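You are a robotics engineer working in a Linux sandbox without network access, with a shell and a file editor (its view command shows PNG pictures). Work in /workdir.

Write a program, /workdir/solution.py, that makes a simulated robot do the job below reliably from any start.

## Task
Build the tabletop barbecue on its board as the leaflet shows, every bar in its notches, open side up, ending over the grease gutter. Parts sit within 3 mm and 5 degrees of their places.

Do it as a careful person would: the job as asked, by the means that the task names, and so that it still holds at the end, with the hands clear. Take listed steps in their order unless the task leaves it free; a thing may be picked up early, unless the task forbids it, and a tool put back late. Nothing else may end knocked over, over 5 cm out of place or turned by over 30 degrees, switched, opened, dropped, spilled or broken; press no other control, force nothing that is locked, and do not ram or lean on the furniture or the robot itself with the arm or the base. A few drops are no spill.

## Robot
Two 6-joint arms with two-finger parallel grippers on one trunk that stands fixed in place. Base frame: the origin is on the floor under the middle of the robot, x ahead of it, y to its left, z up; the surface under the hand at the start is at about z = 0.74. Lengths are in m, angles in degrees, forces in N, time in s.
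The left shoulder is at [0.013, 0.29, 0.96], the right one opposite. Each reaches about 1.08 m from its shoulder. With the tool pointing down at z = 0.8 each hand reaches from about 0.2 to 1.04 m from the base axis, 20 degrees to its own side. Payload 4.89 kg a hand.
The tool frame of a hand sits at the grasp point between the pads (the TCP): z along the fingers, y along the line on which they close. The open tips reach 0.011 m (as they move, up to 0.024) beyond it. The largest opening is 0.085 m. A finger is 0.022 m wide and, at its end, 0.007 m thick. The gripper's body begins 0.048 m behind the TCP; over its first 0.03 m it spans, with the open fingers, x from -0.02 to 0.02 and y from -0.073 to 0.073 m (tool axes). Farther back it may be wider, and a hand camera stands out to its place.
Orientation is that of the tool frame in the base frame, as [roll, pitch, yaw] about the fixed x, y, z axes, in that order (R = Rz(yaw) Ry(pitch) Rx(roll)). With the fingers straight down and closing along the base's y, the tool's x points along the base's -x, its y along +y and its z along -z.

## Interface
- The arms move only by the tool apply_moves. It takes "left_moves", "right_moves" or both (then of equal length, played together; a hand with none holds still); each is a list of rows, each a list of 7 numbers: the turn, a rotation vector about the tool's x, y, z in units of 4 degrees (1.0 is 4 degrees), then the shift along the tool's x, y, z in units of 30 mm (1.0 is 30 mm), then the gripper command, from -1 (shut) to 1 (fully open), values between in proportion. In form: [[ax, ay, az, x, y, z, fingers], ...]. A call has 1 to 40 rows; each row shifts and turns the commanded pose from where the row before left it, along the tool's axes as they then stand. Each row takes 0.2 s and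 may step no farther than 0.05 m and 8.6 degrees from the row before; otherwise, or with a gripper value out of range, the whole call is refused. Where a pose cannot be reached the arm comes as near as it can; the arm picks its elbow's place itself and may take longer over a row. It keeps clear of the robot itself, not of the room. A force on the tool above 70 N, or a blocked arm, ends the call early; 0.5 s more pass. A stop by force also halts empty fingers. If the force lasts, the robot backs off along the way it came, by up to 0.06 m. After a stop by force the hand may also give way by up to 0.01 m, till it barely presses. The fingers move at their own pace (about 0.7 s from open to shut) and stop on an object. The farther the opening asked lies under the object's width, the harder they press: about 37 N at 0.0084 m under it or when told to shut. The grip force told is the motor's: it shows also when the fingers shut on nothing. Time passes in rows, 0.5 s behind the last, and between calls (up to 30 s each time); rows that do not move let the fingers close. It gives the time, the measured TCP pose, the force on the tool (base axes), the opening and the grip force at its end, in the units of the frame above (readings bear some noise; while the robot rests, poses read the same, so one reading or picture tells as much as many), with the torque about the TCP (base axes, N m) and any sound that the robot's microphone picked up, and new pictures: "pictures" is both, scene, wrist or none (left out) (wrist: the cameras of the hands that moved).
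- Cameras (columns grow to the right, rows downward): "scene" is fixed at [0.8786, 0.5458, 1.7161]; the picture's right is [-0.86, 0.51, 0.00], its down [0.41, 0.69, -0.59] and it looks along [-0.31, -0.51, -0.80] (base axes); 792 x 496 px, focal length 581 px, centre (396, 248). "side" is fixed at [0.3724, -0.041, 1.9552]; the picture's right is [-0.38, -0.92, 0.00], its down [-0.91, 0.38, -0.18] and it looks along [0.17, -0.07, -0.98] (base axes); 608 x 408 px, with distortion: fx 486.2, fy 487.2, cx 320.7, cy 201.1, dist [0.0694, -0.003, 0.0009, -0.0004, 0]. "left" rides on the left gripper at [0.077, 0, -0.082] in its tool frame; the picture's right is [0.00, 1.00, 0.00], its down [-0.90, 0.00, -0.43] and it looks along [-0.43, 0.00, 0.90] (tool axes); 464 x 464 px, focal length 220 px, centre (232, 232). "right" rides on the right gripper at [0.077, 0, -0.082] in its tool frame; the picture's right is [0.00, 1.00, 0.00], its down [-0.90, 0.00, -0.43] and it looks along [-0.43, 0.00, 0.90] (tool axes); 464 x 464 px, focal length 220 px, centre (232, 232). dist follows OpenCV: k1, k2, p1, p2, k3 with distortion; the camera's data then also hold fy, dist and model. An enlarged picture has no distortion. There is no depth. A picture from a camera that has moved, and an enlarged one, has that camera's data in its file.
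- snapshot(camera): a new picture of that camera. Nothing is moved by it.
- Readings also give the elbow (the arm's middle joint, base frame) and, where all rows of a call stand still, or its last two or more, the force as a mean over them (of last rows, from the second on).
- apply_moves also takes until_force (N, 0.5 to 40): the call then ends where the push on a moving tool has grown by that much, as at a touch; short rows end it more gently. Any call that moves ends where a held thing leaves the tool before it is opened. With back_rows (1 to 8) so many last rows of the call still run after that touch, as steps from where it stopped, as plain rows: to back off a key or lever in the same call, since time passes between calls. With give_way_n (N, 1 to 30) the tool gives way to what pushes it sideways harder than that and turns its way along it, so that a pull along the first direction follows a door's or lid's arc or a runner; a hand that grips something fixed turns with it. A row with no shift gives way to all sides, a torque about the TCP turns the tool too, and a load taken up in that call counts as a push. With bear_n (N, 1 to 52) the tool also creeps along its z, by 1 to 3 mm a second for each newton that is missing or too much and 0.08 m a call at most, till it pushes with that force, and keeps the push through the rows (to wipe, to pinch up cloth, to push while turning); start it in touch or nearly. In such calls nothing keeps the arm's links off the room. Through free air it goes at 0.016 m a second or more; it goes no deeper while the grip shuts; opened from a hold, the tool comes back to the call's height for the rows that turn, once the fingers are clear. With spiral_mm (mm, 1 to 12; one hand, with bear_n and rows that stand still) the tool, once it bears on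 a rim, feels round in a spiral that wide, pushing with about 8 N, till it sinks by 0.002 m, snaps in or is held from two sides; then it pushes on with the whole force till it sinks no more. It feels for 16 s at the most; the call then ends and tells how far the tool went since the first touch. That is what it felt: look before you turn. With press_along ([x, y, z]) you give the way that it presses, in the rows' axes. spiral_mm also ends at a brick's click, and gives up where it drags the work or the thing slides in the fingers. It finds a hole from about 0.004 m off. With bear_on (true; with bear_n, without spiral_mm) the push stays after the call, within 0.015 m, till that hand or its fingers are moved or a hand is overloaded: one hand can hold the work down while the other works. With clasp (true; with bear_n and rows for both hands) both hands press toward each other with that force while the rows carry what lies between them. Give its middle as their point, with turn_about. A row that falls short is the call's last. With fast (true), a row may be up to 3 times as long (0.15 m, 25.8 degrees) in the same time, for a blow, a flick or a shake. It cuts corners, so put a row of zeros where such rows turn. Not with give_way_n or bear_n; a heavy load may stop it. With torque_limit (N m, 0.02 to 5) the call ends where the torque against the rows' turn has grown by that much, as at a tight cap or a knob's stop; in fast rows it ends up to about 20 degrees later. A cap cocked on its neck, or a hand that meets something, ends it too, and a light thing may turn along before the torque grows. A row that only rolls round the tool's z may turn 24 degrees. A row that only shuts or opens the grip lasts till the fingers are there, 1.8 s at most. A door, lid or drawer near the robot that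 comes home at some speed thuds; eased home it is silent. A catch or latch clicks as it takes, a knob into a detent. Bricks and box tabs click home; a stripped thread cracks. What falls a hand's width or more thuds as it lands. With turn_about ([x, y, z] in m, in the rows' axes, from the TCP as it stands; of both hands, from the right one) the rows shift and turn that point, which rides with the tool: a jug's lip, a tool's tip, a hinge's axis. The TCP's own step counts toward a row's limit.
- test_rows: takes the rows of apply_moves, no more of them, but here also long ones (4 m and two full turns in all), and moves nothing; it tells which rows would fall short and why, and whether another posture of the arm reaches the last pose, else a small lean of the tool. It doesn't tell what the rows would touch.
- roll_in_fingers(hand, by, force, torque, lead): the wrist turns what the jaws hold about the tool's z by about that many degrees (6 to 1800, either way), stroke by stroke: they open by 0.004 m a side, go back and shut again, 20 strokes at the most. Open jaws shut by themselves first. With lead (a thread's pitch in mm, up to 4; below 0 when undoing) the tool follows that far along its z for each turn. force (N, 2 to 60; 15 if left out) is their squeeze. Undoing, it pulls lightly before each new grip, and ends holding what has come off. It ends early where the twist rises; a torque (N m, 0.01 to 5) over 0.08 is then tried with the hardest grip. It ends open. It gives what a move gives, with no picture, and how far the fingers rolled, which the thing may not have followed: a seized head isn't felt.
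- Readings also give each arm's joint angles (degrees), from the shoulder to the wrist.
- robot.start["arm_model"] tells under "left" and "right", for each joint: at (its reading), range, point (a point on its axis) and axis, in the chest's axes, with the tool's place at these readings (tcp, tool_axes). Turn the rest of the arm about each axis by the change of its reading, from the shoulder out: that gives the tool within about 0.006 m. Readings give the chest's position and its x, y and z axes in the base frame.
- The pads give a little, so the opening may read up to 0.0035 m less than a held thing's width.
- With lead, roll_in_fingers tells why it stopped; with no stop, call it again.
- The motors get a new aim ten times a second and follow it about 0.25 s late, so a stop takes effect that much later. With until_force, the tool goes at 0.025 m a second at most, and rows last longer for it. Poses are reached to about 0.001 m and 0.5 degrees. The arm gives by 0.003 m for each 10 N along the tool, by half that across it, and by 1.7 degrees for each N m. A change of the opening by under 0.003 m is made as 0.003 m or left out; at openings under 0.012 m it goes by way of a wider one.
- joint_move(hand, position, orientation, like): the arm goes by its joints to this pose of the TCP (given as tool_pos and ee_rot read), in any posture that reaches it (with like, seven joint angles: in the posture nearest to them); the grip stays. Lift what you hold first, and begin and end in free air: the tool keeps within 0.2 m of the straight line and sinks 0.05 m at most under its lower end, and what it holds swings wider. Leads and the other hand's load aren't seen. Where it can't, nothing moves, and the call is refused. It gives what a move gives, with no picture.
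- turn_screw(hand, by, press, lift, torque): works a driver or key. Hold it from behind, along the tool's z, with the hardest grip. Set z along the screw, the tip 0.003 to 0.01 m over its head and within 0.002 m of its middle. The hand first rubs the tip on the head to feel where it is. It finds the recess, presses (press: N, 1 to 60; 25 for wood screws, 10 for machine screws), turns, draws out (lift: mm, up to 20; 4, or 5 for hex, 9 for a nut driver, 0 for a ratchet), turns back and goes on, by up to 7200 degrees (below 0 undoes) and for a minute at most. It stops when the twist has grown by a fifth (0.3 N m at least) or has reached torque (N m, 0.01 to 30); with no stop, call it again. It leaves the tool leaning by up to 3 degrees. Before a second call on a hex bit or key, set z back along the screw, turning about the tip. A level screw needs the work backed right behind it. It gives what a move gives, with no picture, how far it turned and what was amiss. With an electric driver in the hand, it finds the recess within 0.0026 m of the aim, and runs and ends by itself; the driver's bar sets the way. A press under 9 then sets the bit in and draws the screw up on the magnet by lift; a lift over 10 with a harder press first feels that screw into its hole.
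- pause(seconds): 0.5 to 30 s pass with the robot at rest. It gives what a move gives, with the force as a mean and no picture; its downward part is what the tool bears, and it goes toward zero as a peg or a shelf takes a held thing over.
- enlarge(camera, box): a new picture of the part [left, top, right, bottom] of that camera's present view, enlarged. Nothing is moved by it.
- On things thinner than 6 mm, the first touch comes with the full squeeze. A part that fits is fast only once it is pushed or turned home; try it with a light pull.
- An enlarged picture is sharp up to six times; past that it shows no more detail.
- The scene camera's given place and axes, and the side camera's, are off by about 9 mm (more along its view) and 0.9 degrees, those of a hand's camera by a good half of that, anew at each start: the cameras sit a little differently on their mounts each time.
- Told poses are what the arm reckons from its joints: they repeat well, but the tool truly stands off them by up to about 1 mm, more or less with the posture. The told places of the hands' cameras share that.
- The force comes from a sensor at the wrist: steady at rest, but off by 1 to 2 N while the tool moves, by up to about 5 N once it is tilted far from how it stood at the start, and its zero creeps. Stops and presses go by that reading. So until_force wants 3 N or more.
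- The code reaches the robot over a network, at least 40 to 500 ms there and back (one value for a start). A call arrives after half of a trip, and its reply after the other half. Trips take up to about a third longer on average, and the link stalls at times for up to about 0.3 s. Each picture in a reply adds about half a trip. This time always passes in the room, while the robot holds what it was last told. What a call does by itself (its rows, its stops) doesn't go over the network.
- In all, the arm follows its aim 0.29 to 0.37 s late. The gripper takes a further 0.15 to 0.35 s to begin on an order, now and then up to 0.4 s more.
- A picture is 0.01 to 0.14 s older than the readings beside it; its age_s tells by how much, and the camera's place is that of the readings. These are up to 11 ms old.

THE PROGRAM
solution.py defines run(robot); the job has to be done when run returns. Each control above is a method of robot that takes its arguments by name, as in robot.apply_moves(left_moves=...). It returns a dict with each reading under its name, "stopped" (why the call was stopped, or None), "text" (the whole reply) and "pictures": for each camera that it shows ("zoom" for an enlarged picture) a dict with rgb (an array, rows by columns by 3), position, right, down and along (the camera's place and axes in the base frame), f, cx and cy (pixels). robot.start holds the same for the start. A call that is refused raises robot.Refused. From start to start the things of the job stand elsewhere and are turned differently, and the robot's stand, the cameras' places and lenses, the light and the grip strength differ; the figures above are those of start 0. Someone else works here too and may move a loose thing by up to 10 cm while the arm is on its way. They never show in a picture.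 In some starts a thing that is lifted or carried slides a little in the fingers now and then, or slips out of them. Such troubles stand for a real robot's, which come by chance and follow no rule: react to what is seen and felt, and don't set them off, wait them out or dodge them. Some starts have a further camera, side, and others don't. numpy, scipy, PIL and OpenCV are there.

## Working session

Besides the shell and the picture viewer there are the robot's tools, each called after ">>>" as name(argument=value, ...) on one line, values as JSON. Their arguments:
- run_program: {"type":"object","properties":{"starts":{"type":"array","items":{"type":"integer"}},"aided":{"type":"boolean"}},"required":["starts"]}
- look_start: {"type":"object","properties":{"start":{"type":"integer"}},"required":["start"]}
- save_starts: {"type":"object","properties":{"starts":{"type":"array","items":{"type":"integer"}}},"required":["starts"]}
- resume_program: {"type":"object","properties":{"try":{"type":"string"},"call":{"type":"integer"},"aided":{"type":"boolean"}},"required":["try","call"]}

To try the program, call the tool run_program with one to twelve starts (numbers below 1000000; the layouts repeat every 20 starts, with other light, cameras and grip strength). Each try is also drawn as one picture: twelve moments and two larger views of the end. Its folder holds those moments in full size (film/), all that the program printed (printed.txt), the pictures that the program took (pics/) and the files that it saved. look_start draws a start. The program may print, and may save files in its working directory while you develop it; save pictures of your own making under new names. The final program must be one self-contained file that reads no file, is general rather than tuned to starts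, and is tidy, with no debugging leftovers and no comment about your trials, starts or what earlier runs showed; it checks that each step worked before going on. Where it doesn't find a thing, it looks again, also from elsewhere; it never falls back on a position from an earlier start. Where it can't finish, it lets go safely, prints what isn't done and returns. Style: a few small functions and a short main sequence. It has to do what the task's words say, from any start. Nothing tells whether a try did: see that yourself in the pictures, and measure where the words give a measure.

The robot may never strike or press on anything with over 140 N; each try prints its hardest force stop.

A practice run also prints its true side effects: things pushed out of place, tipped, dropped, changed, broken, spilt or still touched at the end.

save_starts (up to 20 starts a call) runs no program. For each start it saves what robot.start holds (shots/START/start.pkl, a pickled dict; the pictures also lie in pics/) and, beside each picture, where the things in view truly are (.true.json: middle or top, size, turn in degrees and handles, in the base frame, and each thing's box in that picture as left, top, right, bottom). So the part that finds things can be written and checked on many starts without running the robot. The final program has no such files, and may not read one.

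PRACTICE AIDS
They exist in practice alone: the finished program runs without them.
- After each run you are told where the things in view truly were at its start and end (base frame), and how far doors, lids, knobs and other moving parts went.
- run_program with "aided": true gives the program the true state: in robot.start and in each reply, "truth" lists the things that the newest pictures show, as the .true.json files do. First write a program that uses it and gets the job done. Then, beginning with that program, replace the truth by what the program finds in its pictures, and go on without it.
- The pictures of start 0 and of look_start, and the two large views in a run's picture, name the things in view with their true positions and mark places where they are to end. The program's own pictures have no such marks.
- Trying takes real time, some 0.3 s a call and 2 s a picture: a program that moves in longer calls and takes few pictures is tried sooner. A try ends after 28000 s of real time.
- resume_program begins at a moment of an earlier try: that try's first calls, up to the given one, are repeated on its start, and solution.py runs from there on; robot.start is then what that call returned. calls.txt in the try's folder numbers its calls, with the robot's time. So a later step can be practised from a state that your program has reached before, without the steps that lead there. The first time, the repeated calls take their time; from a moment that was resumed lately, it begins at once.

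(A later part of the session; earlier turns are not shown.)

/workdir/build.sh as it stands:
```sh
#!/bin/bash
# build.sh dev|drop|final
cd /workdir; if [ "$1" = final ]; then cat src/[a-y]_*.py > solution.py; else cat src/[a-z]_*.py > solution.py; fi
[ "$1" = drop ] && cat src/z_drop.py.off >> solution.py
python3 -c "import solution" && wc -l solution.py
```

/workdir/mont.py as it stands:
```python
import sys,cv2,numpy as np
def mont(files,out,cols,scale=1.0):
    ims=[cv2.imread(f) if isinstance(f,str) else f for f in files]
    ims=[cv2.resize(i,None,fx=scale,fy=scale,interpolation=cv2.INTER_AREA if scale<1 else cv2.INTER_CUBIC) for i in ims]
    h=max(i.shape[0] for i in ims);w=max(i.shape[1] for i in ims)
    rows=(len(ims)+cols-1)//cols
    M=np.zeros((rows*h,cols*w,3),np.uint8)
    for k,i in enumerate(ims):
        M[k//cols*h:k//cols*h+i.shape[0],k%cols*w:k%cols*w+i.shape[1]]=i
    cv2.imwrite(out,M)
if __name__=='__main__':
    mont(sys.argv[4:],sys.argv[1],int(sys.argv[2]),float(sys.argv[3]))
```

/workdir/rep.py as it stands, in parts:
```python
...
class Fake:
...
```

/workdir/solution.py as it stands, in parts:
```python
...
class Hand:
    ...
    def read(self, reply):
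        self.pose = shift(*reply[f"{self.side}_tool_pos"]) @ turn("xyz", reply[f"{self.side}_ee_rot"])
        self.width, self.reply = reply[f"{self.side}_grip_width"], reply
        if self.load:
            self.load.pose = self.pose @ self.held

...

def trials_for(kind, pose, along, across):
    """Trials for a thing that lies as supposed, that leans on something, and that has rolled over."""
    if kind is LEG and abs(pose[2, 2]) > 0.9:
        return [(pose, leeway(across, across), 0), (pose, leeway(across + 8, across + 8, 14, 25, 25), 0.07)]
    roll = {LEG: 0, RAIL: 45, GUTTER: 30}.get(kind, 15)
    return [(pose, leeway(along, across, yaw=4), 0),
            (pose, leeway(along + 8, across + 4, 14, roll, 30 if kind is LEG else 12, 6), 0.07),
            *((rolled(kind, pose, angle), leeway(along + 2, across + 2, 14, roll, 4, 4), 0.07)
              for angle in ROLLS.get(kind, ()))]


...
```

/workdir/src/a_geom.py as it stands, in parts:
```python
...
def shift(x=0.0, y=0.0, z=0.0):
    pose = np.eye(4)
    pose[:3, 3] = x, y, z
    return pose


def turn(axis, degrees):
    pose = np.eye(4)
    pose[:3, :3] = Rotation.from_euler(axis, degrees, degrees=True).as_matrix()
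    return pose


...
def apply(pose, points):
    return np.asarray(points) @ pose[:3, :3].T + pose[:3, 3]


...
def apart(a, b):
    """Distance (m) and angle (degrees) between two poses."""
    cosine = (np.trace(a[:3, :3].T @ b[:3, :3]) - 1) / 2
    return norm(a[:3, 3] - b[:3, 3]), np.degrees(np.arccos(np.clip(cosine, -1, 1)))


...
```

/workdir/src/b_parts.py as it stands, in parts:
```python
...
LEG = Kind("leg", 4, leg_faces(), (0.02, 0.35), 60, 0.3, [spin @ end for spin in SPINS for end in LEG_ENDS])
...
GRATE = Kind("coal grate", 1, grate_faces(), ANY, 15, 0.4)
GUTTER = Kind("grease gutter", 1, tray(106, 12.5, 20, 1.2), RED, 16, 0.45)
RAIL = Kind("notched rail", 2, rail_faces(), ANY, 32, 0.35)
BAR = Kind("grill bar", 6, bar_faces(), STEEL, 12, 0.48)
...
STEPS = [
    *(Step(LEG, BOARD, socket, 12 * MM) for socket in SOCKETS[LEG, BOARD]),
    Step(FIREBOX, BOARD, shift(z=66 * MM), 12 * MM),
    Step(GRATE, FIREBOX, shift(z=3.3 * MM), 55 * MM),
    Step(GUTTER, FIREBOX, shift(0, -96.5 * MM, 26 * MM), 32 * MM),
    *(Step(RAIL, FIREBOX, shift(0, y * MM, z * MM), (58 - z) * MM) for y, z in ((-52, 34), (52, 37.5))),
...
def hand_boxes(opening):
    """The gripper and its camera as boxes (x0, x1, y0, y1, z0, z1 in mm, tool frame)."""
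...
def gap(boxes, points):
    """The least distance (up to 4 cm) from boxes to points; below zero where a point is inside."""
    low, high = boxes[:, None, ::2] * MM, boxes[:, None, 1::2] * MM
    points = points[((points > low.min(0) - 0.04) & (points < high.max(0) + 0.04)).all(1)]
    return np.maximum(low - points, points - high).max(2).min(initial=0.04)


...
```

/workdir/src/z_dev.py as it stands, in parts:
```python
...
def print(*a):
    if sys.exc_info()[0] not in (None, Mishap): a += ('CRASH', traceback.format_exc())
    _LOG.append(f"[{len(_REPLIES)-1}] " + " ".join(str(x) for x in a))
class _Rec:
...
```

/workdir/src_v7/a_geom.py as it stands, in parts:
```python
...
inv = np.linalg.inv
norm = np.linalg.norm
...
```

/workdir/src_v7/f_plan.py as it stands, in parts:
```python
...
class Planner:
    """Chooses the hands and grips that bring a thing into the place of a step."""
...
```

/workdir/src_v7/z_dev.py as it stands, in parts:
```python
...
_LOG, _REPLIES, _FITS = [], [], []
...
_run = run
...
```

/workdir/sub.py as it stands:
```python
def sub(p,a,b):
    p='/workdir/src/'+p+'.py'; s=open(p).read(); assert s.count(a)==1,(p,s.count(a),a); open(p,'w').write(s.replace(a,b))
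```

View /workdir/v/a.png

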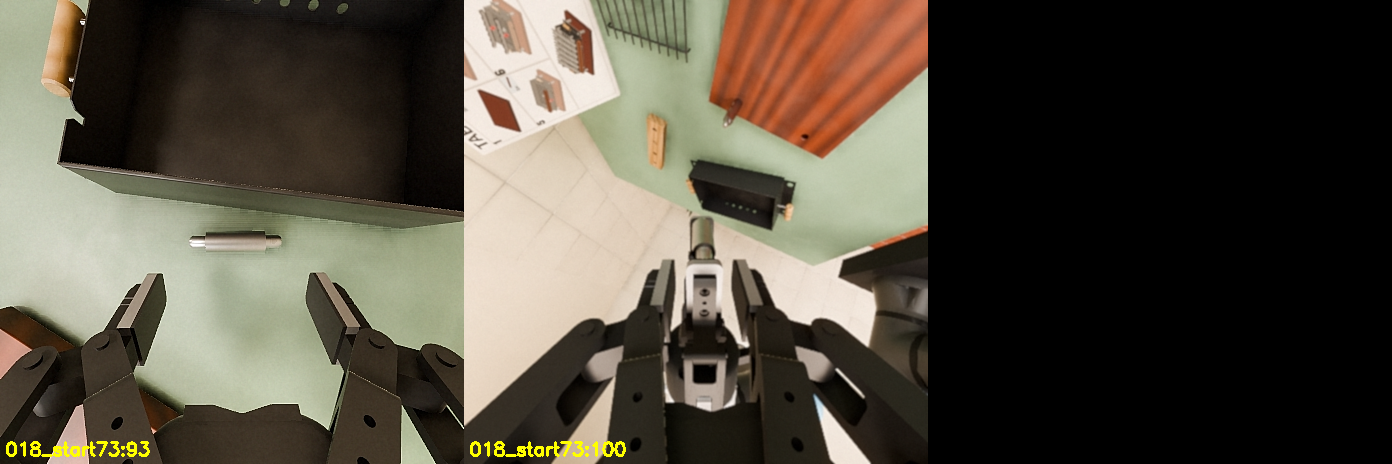

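```bash
cd /workdir && python3 - <<'EOF'
from sub import sub
sub('f_plan','''        space = gap(hand_boxes(take.grip.opening), giver)
''','''        space = min(gap(hand_boxes(opening), giver) for opening in (take.grip.opening, take.grip.width))
''')
EOF
cat > t40.py <<'EOF'
from rep import *
import builtins
_ho=Planner.hand_overs
def ho(self,hand,gives):
    o=_ho(self,hand,gives); builtins.print(len(_REPLIES)-1,self.thing.kind.name,hand.side,len(gives),len(o),[(round(c,1),round(g.grip.width*1000),(inv(g.grip.pose)@t.grip.pose)[:3,3].round(3).tolist()) for c,g,t in o[:2]],flush=True); return o
import rep; _REPLIES=rep._REPLIES
Planner.hand_overs=ho
try: rep._run(rep._Rec(Fake(sys.argv[1])))
except End as e: builtins.print('replay ends',e)
builtins.print(*rep._LOG[-2:],sep='\n')
EOF
python3 t40.py 018_start73 > /tmp/o1 2>&1 & timeout 500 python3 dry.py 2>&1 | tail -22 | cut -c1-160; wait; cat /tmp/o1; cat src/z_drop.py.off
```

```text
0 l0 l0 l0 l0 l0 r0 r0 r0 r0 r0 r0 r0 r0 r0 r0 2362 [0.27 0.17] 11
1 l0 l0 l0 l0 l0 l0 r0 r0 r0 r1 r0 r0 r0 r0 r0 2348 [0.28 0.16] 8
2 l0 l0 l0 l0 l0 l0 r0 r0 r0 r0 r0 r0 r0 r0 r0 2306 [0.3  0.16] 12
3 l0 l0 l0 l1 l0 r0 r0 r0 r0 r0 r0 r0 r0 r0 r0 2356 [0.28 0.17] 11
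4 l0 l0 l0 l0 l0 l0 r0 r0 r0 r0 r0 r0 r0 r0 r0 2412 [0.25 0.18] 11
5 l0 l0 l0 l0 l0 l0 r0 r0 r0 r0 r0 r0 r0 r0 r0 2318 [0.27 0.17] 14
6 l0 l0 l0 l0 l0 l0 r0 r0 r0 l0 l0 r0 r0 r0 r0 2432 [0.27 0.18] 13
7 l0 l0 l0 l0 l0 l0 r0 r0 r0 r0 r0 r0 r0 r0 r0 2365 [0.27 0.18] 11
8 l0 l0 l0 l0 l0 l0 r0 r0 r0 r0 r0 r0 r0 r0 r0 2410 [0.26 0.18] 11
9 l0 l0 l0 l0 l0 l0 r0 r0 r0 r0 r0 r0 r0 r0 r0 2414 [0.26 0.18] 11
10 l0 l0 l0 l0 l0 l0 r0 r0 r0 l0 r0 r0 r0 r0 r0 2498 [0.27 0.18] 12
11 l0 l0 l0 l0 l0 r0 r0 r0 r0 r0 r0 r0 r0 r0 r0 2328 [0.28 0.17] 10
12 l0 l0 l0 l0 l0 l0 r0 r0 r0 r0 r0 r0 r0 r0 r0 2430 [0.26 0.16] 11
13 l0 l0 l0 l0 l0 l0 r0 r0 r0 r0 r0 r0 r0 r0 r0 2383 [0.27 0.17] 10
14 l0 l0 l0 l0 l0 l0 r0 r0 r0 r0 r0 r0 r0 r0 r0 2380 [0.26 0.18] 12
15 l0 l0 l0 l0 l0 l0 r0 r0 r0 r0 r0 r0 r0 r0 r0 2359 [0.27 0.16] 9
16 l0 l0 l0 l0 l0 l0 r1 r0 r0 r0 r0 r0 r0 r0 r0 2400 [0.26 0.18] 13
17 l0 l0 l0 l0 l0 l0 r0 r0 r0 l0 l0 l0 r0 r0 r2 2448 [0.28 0.18] 10
18 l0 l0 l0 l0 l0 l0 r0 r0 r0 r0 r0 r0 r0 r0 r0 2408 [0.29 0.17] 11
19 l0 l0 l0 l0 l0 r0 r0 r0 r0 r0 r0 r0 r0 r0 r0 2371 [0.26 0.17] 10
90 leg left 16 0 []
90 leg right 16 0 []
96 leg left 1 0 []
96 leg left 1 0 []
96 leg left 1 0 []
replay ends 98
[93]   fit leg  True [0.55, 0.6] [ 0.   3.4 -0.4] [-0.7  0.   0. ]
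[96] Trouble: the leg has to be laid down and gripped anew
# ---- practice only: lose parts on purpose, and get beliefs wrong on purpose
_P = {LEG: 0.25, FIREBOX: 0.3, GRATE: 0.3, GUTTER: 0.6, RAIL: 0.6, BAR: 0.4}
_S = dict(step=None, budget=None, fails=0, rng=None)
_bi = Builder.build_in
class _Quit(Exception): pass
def _build(self, step):
    if _S['rng'] is None: _S['rng'] = np.random.default_rng(int(self.hands[0].robot.start['pictures']['scene']['rgb'].sum()))
    r = _S['rng']
    if _S['step'] is not step:
        _S.update(step=step, fails=0, budget=None)
        if r.random() < _P[step.kind]:
            _S['budget'] = r.uniform(0.02, 0.06) if r.random() < 0.5 or step.kind is FIREBOX else r.uniform(0.06, 0.55)
    else:
        _S['fails'] += 1
        if _S['fails'] > 4: raise _Quit()
    _bi(self, step)
Builder.build_in = _build
_send = Hand.send
def _sd(self, steps, **o):
    if self.load and _S['budget'] is not None:
        for i, s in enumerate(steps):
            _S['budget'] -= norm(s[:3, 3])
            if _S['budget'] < 0:
                _S['budget'] = None; thing = self.load
                if i > 0: _send(self, steps[:i])
                self.load = None; self.opening = self.width + 0.006; _send(self, steps[i:i + 2] + [SAME]); thing.pose = self.pose @ self.held
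                print('NOTE DROP', thing.kind.name, thing.centre.round(3)); raise Mishap('dropped on purpose')
    return _send(self, steps, **o)
Hand.send = _sd
```

```bash
cd /workdir && sed -i 's/trials_for/cases_for/g; s/\btrials\b/cases/g; s/\btrial\b/case/g; s/"""Trials for a thing/"""The cases of a thing/' src/[a-g]_*.py && sed -i 's/trials_for/cases_for/g' t*.py && ./build.sh final && python3 - <<'EOF'
import ast,re,collections
s=open('solution.py').read(); t=ast.parse(s)
words=collections.Counter(re.findall(r'\w+',s))
defs=[n.name for n in ast.walk(t) if isinstance(n,(ast.FunctionDef,ast.ClassDef))]+[n.id for n in ast.walk(t) if isinstance(n,ast.Name) and isinstance(n.ctx,ast.Store)]+[n.attr for n in ast.walk(t) if isinstance(n,ast.Attribute) and isinstance(n.ctx,ast.Store)]
print('used once:',sorted({d for d in defs if words[d]<2}))
print('longest:',sorted(((n.end_lineno-n.lineno+1,n.name) for n in ast.walk(t) if isinstance(n,ast.FunctionDef)),reverse=True)[:5])
print('max line',max(map(len,s.split('\n'))))
EOF
grep -n "#" solution.py | grep -v -- "-----"; grep -n "open(\|truth\|pickle\|print(\|imwrite\|sleep" solution.py; grep -n "\bcase\b" solution.py | cut -c1-140; rm -rf src_v8; cp -r src src_v8
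```

```text
1494 solution.py
used once: ['__iter__', 'run']
longest: [(30, 'insert'), (26, 'guesses'), (20, 'level'), (20, 'fit'), (19, '__init__')]
max line 120
273:# The ways in which a part can come to rest after a fall.
282:# Where to look first for a thing, relative to another one that is known.
291:# The leaflet's steps: a part, what it goes onto, its seat on that, and how far it is lowered into it.
691:# The wrist's greatest and least distance from the shoulder (m), and the last joint's range (degrees).
1013:        # The bars give away the rack that they hide, and the rack tells best where the bars lie.
1180:# From where each hand looks over the table: x, y to its own side, and tilt.
1183:# Sideways offsets (mm) for one attempt after another at seating a part.
1307:        # Loads slide downward. A small drift or lean may as well come from the other arm's camera.
1467:        # The work is looked over twice: before the firebox covers the legs, and at the end.
1486:            print(f"Trouble: {trouble}")
1494:    print("Not done: " + ", ".join(missing) if missing else "The barbecue is built.")
576:    """The merit and pose of the best fit. Each case is a guess, its leeway and a handicap."""
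1038:        seen = self.refit(thing, views, [(*case[:2], 1.4 * case[2]) for case in cases_for(kind, seat, 6, 4)])
```

>>> run_program(starts=[84,85,86,87,88,89,90,91,92,93,94,95])

```text
start 84: the program ran to its end; ended at 1078 s after 346 calls; force stops 0; side effects: none; picture: runs/019_start84/film.png
truly, at the start (base frame, m): grill board middle [0.499, 0.01, 0.752], turned 175.0 degrees; grill leg middle [0.798, 0.359, 0.781], turned -95.0 degrees; grill leg middle [0.793, 0.311, 0.781], turned -95.0 degrees; grill leg middle [0.789, 0.263, 0.781], turned -95.0 degrees; grill leg middle [0.784, 0.216, 0.781], turned -95.0 degrees; black firebox middle [0.554, 0.281, 0.769], turned -170.0 degrees; coal grate middle [0.76, 0.008, 0.759], turned -88.0 degrees; notched rail middle [0.575, -0.518, 0.769], turned 31.0 degrees; notched rail middle [0.598, -0.556, 0.769], turned 31.0 degrees; grill bar middle [0.649, -0.195, 0.76], turned -92.0 degrees; grill bar middle [0.648, -0.231, 0.76], turned -92.0 degrees; grill bar middle [0.5, -0.238, 0.748], turned -165.0 degrees; grill bar middle [0.645, -0.303, 0.76], turned -92.0 degrees; grill bar middle [0.644, -0.339, 0.76], turned -92.0 degrees; grill bar middle [0.643, -0.375, 0.76], turned -92.0 degrees; copper grease gutter middle [0.817, -0.301, 0.75], turned -84.0 degrees
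truly, at the end (base frame, m): grill board middle [0.499, 0.01, 0.752], turned 175.0 degrees; grill leg middle [0.369, -0.038, 0.785], turned -126.0 degrees; grill leg middle [0.38, 0.081, 0.785], turned -156.0 degrees; grill leg middle [0.619, -0.062, 0.785], turned -91.0 degrees; grill leg middle [0.63, 0.057, 0.785], turned -155.0 degrees; black firebox middle [0.5, 0.024, 0.835], turned 174.0 degrees; coal grate middle [0.498, 0.009, 0.829], turned 174.0 degrees; notched rail middle [0.504, 0.061, 0.857], turned -6.0 degrees; notched rail middle [0.495, -0.043, 0.861], turned -6.0 degrees; grill bar middle [0.591, 0.008, 0.877], turned -5.0 degrees; grill bar middle [0.554, 0.011, 0.877], turned -5.0 degrees; grill bar middle [0.518, 0.015, 0.877], turned -5.0 degrees; grill bar middle [0.482, 0.018, 0.877], turned -6.0 degrees; grill bar middle [0.447, 0.022, 0.877], turned -5.0 degrees; grill bar middle [0.41, 0.025, 0.877], turned -5.0 degrees; copper grease gutter middle [0.51, 0.104, 0.842], turned 174.0 degrees
Trouble: the firebox is not where it was
Trouble: the firebox slipped out of the fingers
Trouble: the firebox is not where it was
The barbecue is built.

start 85: the program ran to its end; ended at 930 s after 300 calls; force stops 0; side effects: none; picture: runs/019_start85/film.png
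truly, at the start (base frame, m): grill board middle [0.503, 0.088, 0.752], turned -87.0 degrees; grill leg middle [0.787, 0.394, 0.781], turned -79.0 degrees; grill leg middle [0.796, 0.347, 0.781], turned -79.0 degrees; grill leg middle [0.806, 0.3, 0.781], turned -79.0 degrees; grill leg middle [0.815, 0.253, 0.781], turned -79.0 degrees; black firebox middle [0.598, 0.472, 0.769], turned -93.0 degrees; coal grate middle [0.746, 0.051, 0.759], turned -87.0 degrees; notched rail middle [0.548, -0.395, 0.769], turned 7.0 degrees; notched rail middle [0.553, -0.438, 0.769], turned 7.0 degrees; grill bar middle [0.611, -0.116, 0.76], turned -93.0 degrees; grill bar middle [0.609, -0.152, 0.76], turned -93.0 degrees; grill bar middle [0.607, -0.188, 0.76], turned -93.0 degrees; grill bar middle [0.605, -0.224, 0.76], turned -93.0 degrees; grill bar middle [0.603, -0.26, 0.76], turned -93.0 degrees; grill bar middle [0.601, -0.296, 0.76], turned -93.0 degrees; copper grease gutter middle [0.786, -0.197, 0.75], turned -98.0 degrees
truly, at the end (base frame, m): grill board middle [0.503, 0.088, 0.752], turned -87.0 degrees; grill leg middle [0.437, 0.211, 0.785], turned -87.0 degrees; grill leg middle [0.557, 0.217, 0.785], turned -119.0 degrees; grill leg middle [0.449, -0.041, 0.785], turned -87.0 degrees; grill leg middle [0.569, -0.035, 0.785], turned -148.0 degrees; black firebox middle [0.518, 0.089, 0.835], turned 93.0 degrees; coal grate middle [0.503, 0.088, 0.829], turned -87.0 degrees; notched rail middle [0.555, 0.09, 0.857], turned 93.0 degrees; notched rail middle [0.451, 0.085, 0.861], turned 93.0 degrees; grill bar middle [0.515, -0.002, 0.877], turned -87.0 degrees; grill bar middle [0.514, 0.034, 0.877], turned -87.0 degrees; grill bar middle [0.512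, 0.07, 0.877], turned -87.0 degrees; grill bar middle [0.51, 0.106, 0.877], turned -87.0 degrees; grill bar middle [0.508, 0.143, 0.877], turned -87.0 degrees; grill bar middle [0.506, 0.178, 0.877], turned -87.0 degrees; copper grease gutter middle [0.599, 0.093, 0.842], turned -87.0 degrees
The barbecue is built.

start 86: the program ran to its end; ended at 952 s after 298 calls; force stops 0; side effects: none; picture: runs/019_start86/film.png
truly, at the start (base frame, m): grill board middle [0.573, 0.139, 0.752], turned -93.0 degrees; grill leg middle [0.861, 0.49, 0.781], turned -68.0 degrees; grill leg middle [0.879, 0.445, 0.781], turned -68.0 degrees; grill leg middle [0.897, 0.401, 0.781], turned -68.0 degrees; grill leg middle [0.914, 0.356, 0.781], turned -68.0 degrees; black firebox middle [0.627, 0.484, 0.769], turned -8.0 degrees; coal grate middle [0.787, 0.117, 0.759], turned -92.0 degrees; notched rail middle [0.562, -0.376, 0.769], turned -13.0 degrees; notched rail middle [0.552, -0.418, 0.769], turned -13.0 degrees; grill bar middle [0.668, -0.116, 0.76], turned -55.0 degrees; grill bar middle [0.688, -0.145, 0.76], turned -55.0 degrees; grill bar middle [0.709, -0.175, 0.76], turned -55.0 degrees; grill bar middle [0.73, -0.204, 0.76], turned -55.0 degrees; grill bar middle [0.751, -0.233, 0.76], turned -55.0 degrees; grill bar middle [0.771, -0.263, 0.76], turned -55.0 degrees; copper grease gutter middle [0.947, -0.257, 0.75], turned 107.0 degrees
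truly, at the end (base frame, m): grill board middle [0.573, 0.139, 0.752], turned -93.0 degrees; grill leg middle [0.52, 0.268, 0.785], turned -87.0 degrees; grill leg middle [0.639, 0.262, 0.785], turned -62.0 degrees; grill leg middle [0.506, 0.016, 0.785], turned -88.0 degrees; grill leg middle [0.627, 0.01, 0.785], turned -62.0 degrees; black firebox middle [0.559, 0.139, 0.835], turned -93.0 degrees; coal grate middle [0.574, 0.138, 0.829], turned -92.0 degrees; notched rail middle [0.521, 0.141, 0.857], turned 87.0 degrees; notched rail middle [0.626, 0.136, 0.861], turned 87.0 degrees; grill bar middle [0.57, 0.229, 0.877], turned -93.0 degrees; grill bar middle [0.568, 0.193, 0.877], turned -93.0 degrees; grill bar middle [0.566, 0.158, 0.877], turned -93.0 degrees; grill bar middle [0.564, 0.121, 0.877], turned -93.0 degrees; grill bar middle [0.563, 0.085, 0.877], turned -93.0 degrees; grill bar middle [0.561, 0.049, 0.877], turned -93.0 degrees; copper grease gutter middle [0.478, 0.144, 0.842], turned 87.0 degrees
The barbecue is built.

start 87: the program ran to its end; ended at 1008 s after 310 calls; force stops 0; side effects: none; picture: runs/019_start87/film.png
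truly, at the start (base frame, m): grill board middle [0.538, 0.086, 0.752], turned -12.0 degrees; grill leg middle [0.763, 0.432, 0.781], turned -87.0 degrees; grill leg middle [0.766, 0.384, 0.781], turned -87.0 degrees; grill leg middle [0.768, 0.337, 0.781], turned -87.0 degrees; grill leg middle [0.771, 0.289, 0.781], turned -87.0 degrees; black firebox middle [0.557, 0.425, 0.769], turned -169.0 degrees; coal grate middle [0.814, 0.058, 0.759], turned -92.0 degrees; notched rail middle [0.658, -0.427, 0.769], turned 12.0 degrees; notched rail middle [0.667, -0.47, 0.769], turned 12.0 degrees; grill bar middle [0.719, -0.165, 0.76], turned -85.0 degrees; grill bar middle [0.736, -0.104, 0.748], turned 93.0 degrees; grill bar middle [0.725, -0.237, 0.76], turned -85.0 degrees; grill bar middle [0.729, -0.273, 0.76], turned -85.0 degrees; grill bar middle [0.732, -0.308, 0.76], turned -85.0 degrees; grill bar middle [0.556, -0.248, 0.748], turned -9.0 degrees; copper grease gutter middle [0.896, -0.319, 0.75], turned -98.0 degrees
truly, at the end (base frame, m): grill board middle [0.538, 0.086, 0.752], turned -12.0 degrees; grill leg middle [0.402, 0.054, 0.785], turned -125.0 degrees; grill leg middle [0.428, 0.171, 0.785], turned -132.0 degrees; grill leg middle [0.648, 0.0, 0.785], turned -133.0 degrees; grill leg middle [0.673, 0.117, 0.785], turned -133.0 degrees; black firebox middle [0.541, 0.1, 0.835], turned 168.0 degrees; coal grate middle [0.537, 0.085, 0.829], turned -13.0 degrees; notched rail middle [0.549, 0.136, 0.857], turned -12.0 degrees; notched rail middle [0.526, 0.035, 0.861], turned -12.0 degrees; grill bar middle [0.592, 0.082, 0.877], turned -12.0 degrees; grill bar middle [0.627, 0.074, 0.877], turned 168.0 degrees; grill bar middle [0.521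, 0.097, 0.877], turned -12.0 degrees; grill bar middle [0.486, 0.105, 0.877], turned -12.0 degrees; grill bar middle [0.451, 0.112, 0.877], turned -12.0 degrees; grill bar middle [0.556, 0.089, 0.877], turned -12.0 degrees; copper grease gutter middle [0.558, 0.179, 0.842], turned 168.0 degrees
Trouble: the grease gutter slipped out of the fingers
The barbecue is built.

start 88: the program ran to its end; ended at 932 s after 301 calls; force stops 0; side effects: none; picture: runs/019_start88/film.png
truly, at the start (base frame, m): grill board middle [0.449, 0.054, 0.752], turned 5.0 degrees; grill leg middle [0.794, 0.431, 0.781], turned -81.0 degrees; grill leg middle [0.801, 0.384, 0.781], turned -81.0 degrees; grill leg middle [0.809, 0.336, 0.781], turned -81.0 degrees; grill leg middle [0.816, 0.289, 0.781], turned -81.0 degrees; black firebox middle [0.572, 0.376, 0.769], turned 143.0 degrees; coal grate middle [0.727, 0.008, 0.759], turned -94.0 degrees; notched rail middle [0.609, -0.435, 0.769], turned 13.0 degrees; notched rail middle [0.62, -0.478, 0.769], turned 13.0 degrees; grill bar middle [0.631, -0.15, 0.76], turned -94.0 degrees; grill bar middle [0.629, -0.186, 0.76], turned -94.0 degrees; grill bar middle [0.579, -0.578, 0.748], turned 75.0 degrees; grill bar middle [0.625, -0.258, 0.76], turned -94.0 degrees; grill bar middle [0.623, -0.294, 0.76], turned -94.0 degrees; grill bar middle [0.62, -0.329, 0.76], turned -94.0 degrees; copper grease gutter middle [0.893, -0.355, 0.75], turned -106.0 degrees
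truly, at the end (base frame, m): grill board middle [0.449, 0.054, 0.752], turned 5.0 degrees; grill leg middle [0.57, 0.124, 0.785], turned -115.0 degrees; grill leg middle [0.58, 0.004, 0.785], turned -145.0 degrees; grill leg middle [0.319, 0.103, 0.785], turned -79.0 degrees; grill leg middle [0.329, -0.016, 0.785], turned 179.0 degrees; black firebox middle [0.448, 0.068, 0.835], turned -175.0 degrees; coal grate middle [0.449, 0.053, 0.829], turned -175.0 degrees; notched rail middle [0.445, 0.105, 0.857], turned 5.0 degrees; notched rail middle [0.453, 0.001, 0.861], turned 5.0 degrees; grill bar middle [0.539, 0.068, 0.877], turned 4.0 degrees; grill bar middle [0.502, 0.065, 0.877], turned 5.0 degrees; grill bar middle [0.359, 0.053, 0.877], turned -175.0 degrees; grill bar middle [0.466, 0.062, 0.877], turned 5.0 degrees; grill bar middle [0.43, 0.06, 0.877], turned 5.0 degrees; grill bar middle [0.395, 0.056, 0.877], turned 4.0 degrees; copper grease gutter middle [0.441, 0.148, 0.842], turned -175.0 degrees
The barbecue is built.

start 89: the program ran to its end; ended at 900 s after 295 calls; force stops 0; side effects: none; picture: runs/019_start89/film.png
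truly, at the start (base frame, m): grill board middle [0.499, 0.05, 0.752], turned -102.0 degrees; grill leg middle [0.693, 0.512, 0.781], turned -86.0 degrees; grill leg middle [0.696, 0.464, 0.781], turned -86.0 degrees; grill leg middle [0.699, 0.416, 0.781], turned -86.0 degrees; grill leg middle [0.702, 0.368, 0.781], turned -86.0 degrees; black firebox middle [0.53, 0.418, 0.769], turned -87.0 degrees; coal grate middle [0.749, 0.073, 0.759], turned -84.0 degrees; notched rail middle [0.63, -0.413, 0.769], turned 0.0 degrees; notched rail middle [0.63, -0.457, 0.769], turned 0.0 degrees; grill bar middle [0.631, -0.17, 0.76], turned -93.0 degrees; grill bar middle [0.629, -0.206, 0.76], turned -93.0 degrees; grill bar middle [0.502, -0.291, 0.748], turned 178.0 degrees; grill bar middle [0.625, -0.278, 0.76], turned -93.0 degrees; grill bar middle [0.623, -0.314, 0.76], turned -93.0 degrees; grill bar middle [0.609, -0.524, 0.748], turned -77.0 degrees; copper grease gutter middle [0.85, -0.298, 0.75], turned -126.0 degrees
truly, at the end (base frame, m): grill board middle [0.499, 0.05, 0.752], turned -102.0 degrees; grill leg middle [0.468, 0.186, 0.785], turned -138.0 degrees; grill leg middle [0.585, 0.16, 0.785], turned -72.0 degrees; grill leg middle [0.413, -0.06, 0.785], turned -163.0 degrees; grill leg middle [0.53, -0.085, 0.785], turned 166.0 degrees; black firebox middle [0.484, 0.054, 0.835], turned -103.0 degrees; coal grate middle [0.499, 0.051, 0.829], turned -102.0 degrees; notched rail middle [0.448, 0.062, 0.857], turned 77.0 degrees; notched rail middle [0.549, 0.039, 0.861], turned 78.0 degrees; grill bar middle [0.51, 0.141, 0.877], turned -102.0 degrees; grill bar middle [0.502, 0.105, 0.877], turned -102.0 degrees; grill bar middle [0.494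, 0.07, 0.877], turned 77.0 degrees; grill bar middle [0.487, 0.035, 0.877], turned -103.0 degrees; grill bar middle [0.479, 0.0, 0.877], turned -103.0 degrees; grill bar middle [0.472, -0.036, 0.877], turned -103.0 degrees; copper grease gutter middle [0.404, 0.072, 0.842], turned -103.0 degrees
The barbecue is built.

start 90: the program ran to its end; ended at 1133 s after 330 calls; force stops 0; side effects: none; picture: runs/019_start90/film.png
truly, at the start (base frame, m): grill board middle [0.561, 0.114, 0.752], turned -115.0 degrees; grill leg middle [0.954, 0.445, 0.781], turned -104.0 degrees; grill leg middle [0.942, 0.399, 0.781], turned -104.0 degrees; grill leg middle [0.93, 0.352, 0.781], turned -104.0 degrees; grill leg middle [0.919, 0.306, 0.781], turned -104.0 degrees; black firebox middle [0.701, 0.535, 0.769], turned -70.0 degrees; coal grate middle [0.836, 0.144, 0.759], turned -92.0 degrees; notched rail middle [0.766, -0.425, 0.769], turned 3.0 degrees; notched rail middle [0.768, -0.469, 0.769], turned 3.0 degrees; grill bar middle [0.77, -0.113, 0.76], turned -95.0 degrees; grill bar middle [0.767, -0.149, 0.76], turned -95.0 degrees; grill bar middle [0.764, -0.185, 0.76], turned -95.0 degrees; grill bar middle [0.761, -0.221, 0.76], turned -95.0 degrees; grill bar middle [0.758, -0.257, 0.76], turned -95.0 degrees; grill bar middle [0.604, -0.233, 0.748], turned 174.0 degrees; copper grease gutter middle [0.9, -0.274, 0.75], turned 95.0 degrees
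truly, at the end (base frame, m): grill board middle [0.561, 0.114, 0.752], turned -115.0 degrees; grill leg middle [0.559, 0.253, 0.785], turned -115.0 degrees; grill leg middle [0.669, 0.203, 0.785], turned -115.0 degrees; grill leg middle [0.453, 0.026, 0.785], turned -145.0 degrees; grill leg middle [0.562, -0.025, 0.785], turned -145.0 degrees; black firebox middle [0.547, 0.12, 0.835], turned -115.0 degrees; coal grate middle [0.562, 0.114, 0.829], turned -115.0 degrees; notched rail middle [0.514, 0.137, 0.857], turned 65.0 degrees; notched rail middle [0.609, 0.092, 0.861], turned 65.0 degrees; grill bar middle [0.593, 0.2, 0.877], turned -115.0 degrees; grill bar middle [0.577, 0.167, 0.877], turned -115.0 degrees; grill bar middle [0.562, 0.134, 0.877], turned -115.0 degrees; grill bar middle [0.531, 0.069, 0.877], turned -115.0 degrees; grill bar middle [0.515, 0.036, 0.877], turned -115.0 degrees; grill bar middle [0.546, 0.102, 0.877], turned -115.0 degrees; copper grease gutter middle [0.474, 0.155, 0.842], turned 65.0 degrees
Trouble: the firebox slipped out of the fingers
Trouble: the grill bar slipped out of the fingers
The barbecue is built.

start 91: the program ran to its end; ended at 895 s after 294 calls; force stops 0; side effects: none; picture: runs/019_start91/film.png
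truly, at the start (base frame, m): grill board middle [0.65, -0.05, 0.752], turned -90.0 degrees; grill leg middle [0.87, 0.247, 0.781], turned -84.0 degrees; grill leg middle [0.875, 0.199, 0.781], turned -84.0 degrees; grill leg middle [0.88, 0.151, 0.781], turned -84.0 degrees; grill leg middle [0.885, 0.103, 0.781], turned -84.0 degrees; black firebox middle [0.702, 0.336, 0.769], turned 80.0 degrees; coal grate middle [0.86, -0.073, 0.759], turned -85.0 degrees; notched rail middle [0.748, -0.54, 0.769], turned 5.0 degrees; notched rail middle [0.751, -0.584, 0.769], turned 5.0 degrees; grill bar middle [0.729, -0.241, 0.76], turned -89.0 degrees; grill bar middle [0.729, -0.277, 0.76], turned -89.0 degrees; grill bar middle [0.59, -0.314, 0.748], turned -174.0 degrees; grill bar middle [0.731, -0.349, 0.76], turned -89.0 degrees; grill bar middle [0.732, -0.385, 0.76], turned -89.0 degrees; grill bar middle [0.733, -0.421, 0.76], turned -89.0 degrees; copper grease gutter middle [0.978, -0.344, 0.75], turned -28.0 degrees
truly, at the end (base frame, m): grill board middle [0.65, -0.05, 0.752], turned -90.0 degrees; grill leg middle [0.59, 0.076, 0.785], turned -120.0 degrees; grill leg middle [0.71, 0.076, 0.785], turned -90.0 degrees; grill leg middle [0.59, -0.176, 0.785], turned -59.0 degrees; grill leg middle [0.71, -0.176, 0.785], turned -90.0 degrees; black firebox middle [0.666, -0.051, 0.835], turned 90.0 degrees; coal grate middle [0.65, -0.051, 0.829], turned -90.0 degrees; notched rail middle [0.702, -0.052, 0.857], turned 90.0 degrees; notched rail middle [0.599, -0.051, 0.861], turned 90.0 degrees; grill bar middle [0.659, -0.142, 0.877], turned -90.0 degrees; grill bar middle [0.658, -0.106, 0.877], turned -90.0 degrees; grill bar middle [0.657,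 -0.07, 0.877], turned -90.0 degrees; grill bar middle [0.657, -0.033, 0.877], turned -90.0 degrees; grill bar middle [0.658, 0.003, 0.877], turned -90.0 degrees; grill bar middle [0.659, 0.039, 0.877], turned -90.0 degrees; copper grease gutter middle [0.747, -0.051, 0.842], turned 90.0 degrees
The barbecue is built.

start 92: the program ran to its end; ended at 956 s after 306 calls; force stops 0; side effects: none; picture: runs/019_start92/film.png
truly, at the start (base frame, m): grill board middle [0.468, 0.088, 0.752], turned -150.0 degrees; grill leg middle [0.737, 0.502, 0.781], turned -79.0 degrees; grill leg middle [0.746, 0.455, 0.781], turned -79.0 degrees; grill leg middle [0.755, 0.408, 0.781], turned -79.0 degrees; grill leg middle [0.764, 0.361, 0.781], turned -79.0 degrees; black firebox middle [0.516, 0.486, 0.769], turned 66.0 degrees; coal grate middle [0.749, 0.059, 0.759], turned -88.0 degrees; notched rail middle [0.672, -0.443, 0.769], turned -23.0 degrees; notched rail middle [0.654, -0.484, 0.769], turned -23.0 degrees; grill bar middle [0.641, -0.144, 0.76], turned -89.0 degrees; grill bar middle [0.641, -0.18, 0.76], turned -89.0 degrees; grill bar middle [0.507, -0.291, 0.748], turned 175.0 degrees; grill bar middle [0.643, -0.252, 0.76], turned -89.0 degrees; grill bar middle [0.644, -0.288, 0.76], turned -89.0 degrees; grill bar middle [0.644, -0.324, 0.76], turned -89.0 degrees; copper grease gutter middle [0.792, -0.224, 0.75], turned -77.0 degrees
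truly, at the end (base frame, m): grill board middle [0.468, 0.088, 0.752], turned -150.0 degrees; grill leg middle [0.548, 0.203, 0.785], turned -90.0 degrees; grill leg middle [0.607, 0.099, 0.785], turned -150.0 degrees; grill leg middle [0.33, 0.077, 0.785], turned -90.0 degrees; grill leg middle [0.389, -0.026, 0.785], turned -90.0 degrees; black firebox middle [0.477, 0.075, 0.835], turned 30.0 degrees; coal grate middle [0.469, 0.087, 0.829], turned -150.0 degrees; notched rail middle [0.496, 0.043, 0.857], turned 30.0 degrees; notched rail middle [0.444, 0.133, 0.861], turned 30.0 degrees; grill bar middle [0.396, 0.037, 0.877], turned 30.0 degrees; grill bar middle [0.427, 0.055, 0.877], turned 30.0 degrees; grill bar middle [0.459, 0.073, 0.877], turned -150.0 degrees; grill bar middle [0.49, 0.09, 0.877], turned 30.0 degrees; grill bar middle [0.521, 0.109, 0.877], turned 31.0 degrees; grill bar middle [0.552, 0.127, 0.877], turned 30.0 degrees; copper grease gutter middle [0.518, 0.006, 0.842], turned 30.0 degrees
The barbecue is built.

start 93: the program ran to its end; ended at 942 s after 295 calls; force stops 0; side effects: none; picture: runs/019_start93/film.png
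truly, at the start (base frame, m): grill board middle [0.515, 0.015, 0.752], turned 82.0 degrees; grill leg middle [0.807, 0.418, 0.781], turned -101.0 degrees; grill leg middle [0.797, 0.371, 0.781], turned -101.0 degrees; grill leg middle [0.788, 0.324, 0.781], turned -101.0 degrees; grill leg middle [0.778, 0.277, 0.781], turned -101.0 degrees; black firebox middle [0.54, 0.409, 0.769], turned -164.0 degrees; coal grate middle [0.762, -0.002, 0.759], turned -90.0 degrees; notched rail middle [0.541, -0.456, 0.769], turned -1.0 degrees; notched rail middle [0.541, -0.5, 0.769], turned -1.0 degrees; grill bar middle [0.638, -0.217, 0.76], turned -88.0 degrees; grill bar middle [0.639, -0.253, 0.76], turned -88.0 degrees; grill bar middle [0.64, -0.289, 0.76], turned -88.0 degrees; grill bar middle [0.655, -0.594, 0.748], turned 72.0 degrees; grill bar middle [0.49, -0.297, 0.748], turned -11.0 degrees; grill bar middle [0.643, -0.397, 0.76], turned -88.0 degrees; copper grease gutter middle [0.885, -0.374, 0.75], turned 174.0 degrees
truly, at the end (base frame, m): grill board middle [0.515, 0.015, 0.752], turned 82.0 degrees; grill leg middle [0.472, 0.148, 0.785], turned -128.0 degrees; grill leg middle [0.591, 0.131, 0.785], turned -128.0 degrees; grill leg middle [0.437, -0.102, 0.785], turned -158.0 degrees; grill leg middle [0.556, -0.118, 0.785], turned 172.0 degrees; black firebox middle [0.529, 0.012, 0.835], turned 82.0 degrees; coal grate middle [0.515, 0.014, 0.829], turned -98.0 degrees; notched rail middle [0.565, 0.007, 0.857], turned 82.0 degrees; notched rail middle [0.463, 0.022, 0.861], turned 81.0 degrees; grill bar middle [0.509, -0.076, 0.877], turned -98.0 degrees; grill bar middle [0.514, -0.04, 0.877], turned -98.0 degrees; grill bar middle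 [0.525, 0.031, 0.877], turned -98.0 degrees; grill bar middle [0.535, 0.102, 0.877], turned 82.0 degrees; grill bar middle [0.519, -0.005, 0.877], turned -98.0 degrees; grill bar middle [0.529, 0.066, 0.877], turned -98.0 degrees; copper grease gutter middle [0.609, 0.001, 0.842], turned -98.0 degrees
The barbecue is built.

start 94: the program ran to its end; ended at 989 s after 310 calls; force stops 0; side effects: none; picture: runs/019_start94/film.png
truly, at the start (base frame, m): grill board middle [0.457, 0.101, 0.752], turned 174.0 degrees; grill leg middle [0.748, 0.414, 0.781], turned -62.0 degrees; grill leg middle [0.771, 0.372, 0.781], turned -62.0 degrees; grill leg middle [0.793, 0.329, 0.781], turned -62.0 degrees; grill leg middle [0.816, 0.287, 0.781], turned -62.0 degrees; black firebox middle [0.487, 0.498, 0.769], turned -85.0 degrees; coal grate middle [0.775, 0.102, 0.759], turned -91.0 degrees; notched rail middle [0.615, -0.408, 0.769], turned -6.0 degrees; notched rail middle [0.61, -0.451, 0.769], turned -6.0 degrees; grill bar middle [0.645, -0.099, 0.76], turned -93.0 degrees; grill bar middle [0.643, -0.135, 0.76], turned -93.0 degrees; grill bar middle [0.51, -0.239, 0.748], turned -176.0 degrees; grill bar middle [0.64, -0.206, 0.76], turned -93.0 degrees; grill bar middle [0.638, -0.242, 0.76], turned -93.0 degrees; grill bar middle [0.637, -0.278, 0.76], turned -93.0 degrees; copper grease gutter middle [0.86, -0.293, 0.75], turned 101.0 degrees
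truly, at the end (base frame, m): grill board middle [0.457, 0.101, 0.752], turned 174.0 degrees; grill leg middle [0.338, 0.175, 0.785], turned -66.0 degrees; grill leg middle [0.325, 0.055, 0.785], turned -95.0 degrees; grill leg middle [0.576, 0.028, 0.785], turned -96.0 degrees; grill leg middle [0.588, 0.147, 0.785], turned -62.0 degrees; black firebox middle [0.458, 0.116, 0.835], turned 174.0 degrees; coal grate middle [0.457, 0.1, 0.829], turned 174.0 degrees; notched rail middle [0.462, 0.152, 0.857], turned -6.0 degrees; notched rail middle [0.45, 0.048, 0.861], turned -6.0 degrees; grill bar middle [0.547, 0.1, 0.877], turned -6.0 degrees; grill bar middle [0.51, 0.103, 0.877], turned -6.0 degrees; grill bar middle [0.474, 0.106, 0.877], turned 174.0 degrees; grill bar middle [0.44, 0.11, 0.877], turned -6.0 degrees; grill bar middle [0.403, 0.113, 0.877], turned -6.0 degrees; grill bar middle [0.368, 0.117, 0.877], turned -6.0 degrees; copper grease gutter middle [0.467, 0.195, 0.842], turned 174.0 degrees
Trouble: the firebox slipped out of the fingers
The barbecue is built.

start 95: the program ran to its end; ended at 1392 s after 376 calls; force stops 0; side effects: none; picture: runs/019_start95/film.png
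truly, at the start (base frame, m): grill board middle [0.537, 0.007, 0.752], turned -92.0 degrees; grill leg middle [0.791, 0.431, 0.781], turned -85.0 degrees; grill leg middle [0.795, 0.383, 0.781], turned -85.0 degrees; grill leg middle [0.8, 0.335, 0.781], turned -85.0 degrees; grill leg middle [0.804, 0.288, 0.781], turned -85.0 degrees; black firebox middle [0.561, 0.4, 0.769], turned -127.0 degrees; coal grate middle [0.76, 0.027, 0.759], turned -97.0 degrees; notched rail middle [0.59, -0.467, 0.769], turned 9.0 degrees; notched rail middle [0.597, -0.511, 0.769], turned 9.0 degrees; grill bar middle [0.615, -0.188, 0.76], turned -90.0 degrees; grill bar middle [0.615, -0.224, 0.76], turned -90.0 degrees; grill bar middle [0.487, -0.269, 0.748], turned -4.0 degrees; grill bar middle [0.616, -0.296, 0.76], turned -90.0 degrees; grill bar middle [0.87, -0.319, 0.748], turned 144.0 degrees; grill bar middle [0.616, -0.368, 0.76], turned -90.0 degrees; copper grease gutter middle [0.749, -0.282, 0.75], turned -92.0 degrees
truly, at the end (base frame, m): grill board middle [0.537, 0.007, 0.752], turned -92.0 degrees; grill leg middle [0.602, 0.131, 0.785], turned -92.0 degrees; grill leg middle [0.473, -0.117, 0.785], turned -92.0 degrees; grill leg middle [0.593, -0.121, 0.785], turned -159.0 degrees; grill leg middle [0.482, 0.135, 0.785], turned 61.0 degrees; black firebox middle [0.552, 0.006, 0.835], turned 88.0 degrees; coal grate middle [0.536, 0.006, 0.829], turned -92.0 degrees; notched rail middle [0.589, 0.004, 0.857], turned 88.0 degrees; notched rail middle [0.485, 0.008, 0.861], turned 88.0 degrees; grill bar middle [0.541, -0.085, 0.877], turned -92.0 degrees; grill bar middle [0.542, -0.049, 0.877], turned -92.0 degrees; grill bar middle [0.544,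 -0.012, 0.877], turned -93.0 degrees; grill bar middle [0.546, 0.024, 0.877], turned -92.0 degrees; grill bar middle [0.547, 0.096, 0.877], turned 88.0 degrees; grill bar middle [0.547, 0.06, 0.877], turned -92.0 degrees; copper grease gutter middle [0.633, 0.003, 0.842], turned 88.0 degrees
Trouble: the leg slipped out of the fingers
Trouble: the fingers did not close on the leg
Trouble: the fingers did not close on the leg
Trouble: the fingers did not close on the leg
Trouble: the leg has to be laid down and gripped anew
Trouble: the grill bar slipped out of the fingers
The barbecue is built.
```

```bash
cd /workdir && cat > end019.txt <<'EOF'
84 499 10 175 369 -38 380 81 619 -62 630 57 500 24 174 498 9 504 61 495 -43 591 8 554 11 518 15 482 18 447 22 410 25 510 104
85 503 88 -87 437 211 557 217 449 -41 569 -35 518 89 93 503 88 555 90 451 85 515 -2 514 34 512 70 510 106 508 143 506 178 599 93
86 573 139 -93 520 268 639 262 506 16 627 10 559 139 -93 574 138 521 141 626 136 570 229 568 193 566 158 564 121 563 85 561 49 478 144
87 538 86 -12 402 54 428 171 648 0 673 117 541 100 168 537 85 549 136 526 35 592 82 627 74 521 97 486 105 451 112 556 89 558 179
88 449 54 5 570 124 580 4 319 103 329 -16 448 68 -175 449 53 445 105 453 1 539 68 502 65 359 53 466 62 430 60 395 56 441 148
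89 499 50 -102 468 186 585 160 413 -60 530 -85 484 54 -103 499 51 448 62 549 39 510 141 502 105 494 70 487 35 479 0 472 -36 404 72
90 561 114 -115 559 253 669 203 453 26 562 -25 547 120 -115 562 114 514 137 609 92 593 200 577 167 562 134 531 69 515 36 546 102 474 155
91 650 -50 -90 590 76 710 76 590 -176 710 -176 666 -51 90 650 -51 702 -52 599 -51 659 -142 658 -106 657 -70 657 -33 658 3 659 39 747 -51
92 468 88 -150 548 203 607 99 330 77 389 -26 477 75 30 469 87 496 43 444 133 396 37 427 55 459 73 490 90 521 109 552 127 518 6
93 515 15 82 472 148 591 131 437 -102 556 -118 529 12 82 515 14 565 7 463 22 509 -76 514 -40 525 31 535 102 519 -5 529 66 609 1
94 457 101 174 338 175 325 55 576 28 588 147 458 116 174 457 100 462 152 450 48 547 100 510 103 474 106 440 110 403 113 368 117 467 195
95 537 7 -92 602 131 473 -117 593 -121 482 135 552 6 88 536 6 589 4 485 8 541 -85 542 -49 544 -12 546 24 547 96 547 60 633 3
EOF
cat > t41.py <<'EOF'
# worst true end error per kind (mm), relative to the board | relative to the firebox. Input: transcribed truth lines
from rep import *
from builtins import print
for l in open(sys.argv[1]):
    v=np.array(l.split(),float); b,by,legs,f,fy,rest=v[1:3],v[3],v[4:12].reshape(4,2),v[12:14],v[14],v[15:].reshape(-1,2)
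    def err(k,p,B): return min(norm(apply(B,(s.seat@k.middle)[:3,3])[:2]*1000-p) for s in STEPS if s.kind is k)
    parts=list(zip([GRATE]+[RAIL]*2+[BAR]*6+[GUTTER],rest)); by+=180*round((fy-by)/180)
    B=min((shift(*b/1000)@turn('z',by+d) for d in np.linspace(-.5,.5,21)),key=lambda B:sum(err(LEG,p,B)**2 for p in legs))
    X=min((shift(*f/1000)@turn('z',fy+d)@shift(0,.0155) for d in np.linspace(-.5,.5,21)),key=lambda B:sum(err(k,p,B)**2 for k,p in parts))
    w=lambda B:' '.join('%s %.1f'%(K.name.split()[-1],max(err(k,p,B) for k,p in parts if k is K)) for K in (GRATE,GUTTER,RAIL,BAR))
    print(int(v[0]),'leg %.1f box %.1f'%(max(err(LEG,p,B) for p in legs),apart(B,X)[0]*1000),w(B),'|',w(X))
EOF
python3 t41.py end019.txt
cat > t42.py <<'EOF'
import cv2,glob,sys,numpy as np
ims=[]
for d in sorted(glob.glob(f'runs/{sys.argv[1]}_*'),key=lambda d:int(d.split('start')[1])):
    f=sorted(glob.glob(d+'/pics/*.png'))[-2]; im=cv2.resize(cv2.imread(f)[10:310,62:402],(374,330)); cv2.putText(im,d.split('start')[1],(5,22),0,.8,(0,255,255),2); ims.append(im)
cv2.imwrite('v/ends.png',np.vstack([np.hstack(ims[i:i+4]) for i in range(0,12,4)]))
EOF
python3 t42.py 019
```

```text
84 leg 1.2 box 1.5 grate 1.4 gutter 2.8 rail 1.6 bar 2.3 | grate 0.6 gutter 2.2 rail 1.6 bar 2.1
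85 leg 0.3 box 0.5 grate 0.0 gutter 0.5 rail 0.5 bar 1.0 | grate 0.5 gutter 0.2 rail 1.0 bar 0.9
86 leg 0.6 box 1.7 grate 1.4 gutter 1.4 rail 1.1 bar 1.1 | grate 0.5 gutter 0.9 rail 1.6 bar 1.8
87 leg 1.1 box 1.2 grate 1.4 gutter 1.4 rail 0.9 bar 1.8 | grate 0.7 gutter 0.4 rail 1.1 bar 1.0
88 leg 0.7 box 1.5 grate 1.0 gutter 2.2 rail 1.2 bar 1.9 | grate 0.5 gutter 0.8 rail 0.6 bar 0.9
89 leg 1.0 box 0.7 grate 1.0 gutter 1.4 rail 0.8 bar 1.4 | grate 0.4 gutter 1.0 rail 1.0 bar 1.0
90 leg 1.0 box 0.6 grate 1.0 gutter 0.5 rail 1.0 bar 1.7 | grate 1.2 gutter 0.5 rail 1.4 bar 2.0
91 leg 0.0 box 1.1 grate 1.0 gutter 1.1 rail 2.0 bar 2.4 | grate 0.5 gutter 0.0 rail 1.1 bar 2.0
92 leg 1.2 box 1.3 grate 1.4 gutter 2.5 rail 2.1 bar 2.7 | grate 1.4 gutter 1.3 rail 0.9 bar 1.4
93 leg 1.3 box 1.6 grate 1.0 gutter 1.7 rail 1.7 bar 2.1 | grate 1.4 gutter 0.6 rail 0.9 bar 0.7
94 leg 0.8 box 0.7 grate 1.0 gutter 2.0 rail 1.9 bar 2.4 | grate 0.8 gutter 1.7 rail 1.4 bar 1.5
95 leg 0.7 box 0.7 grate 1.4 gutter 0.8 rail 1.2 bar 2.2 | grate 0.8 gutter 0.1 rail 0.9 bar 1.5
```

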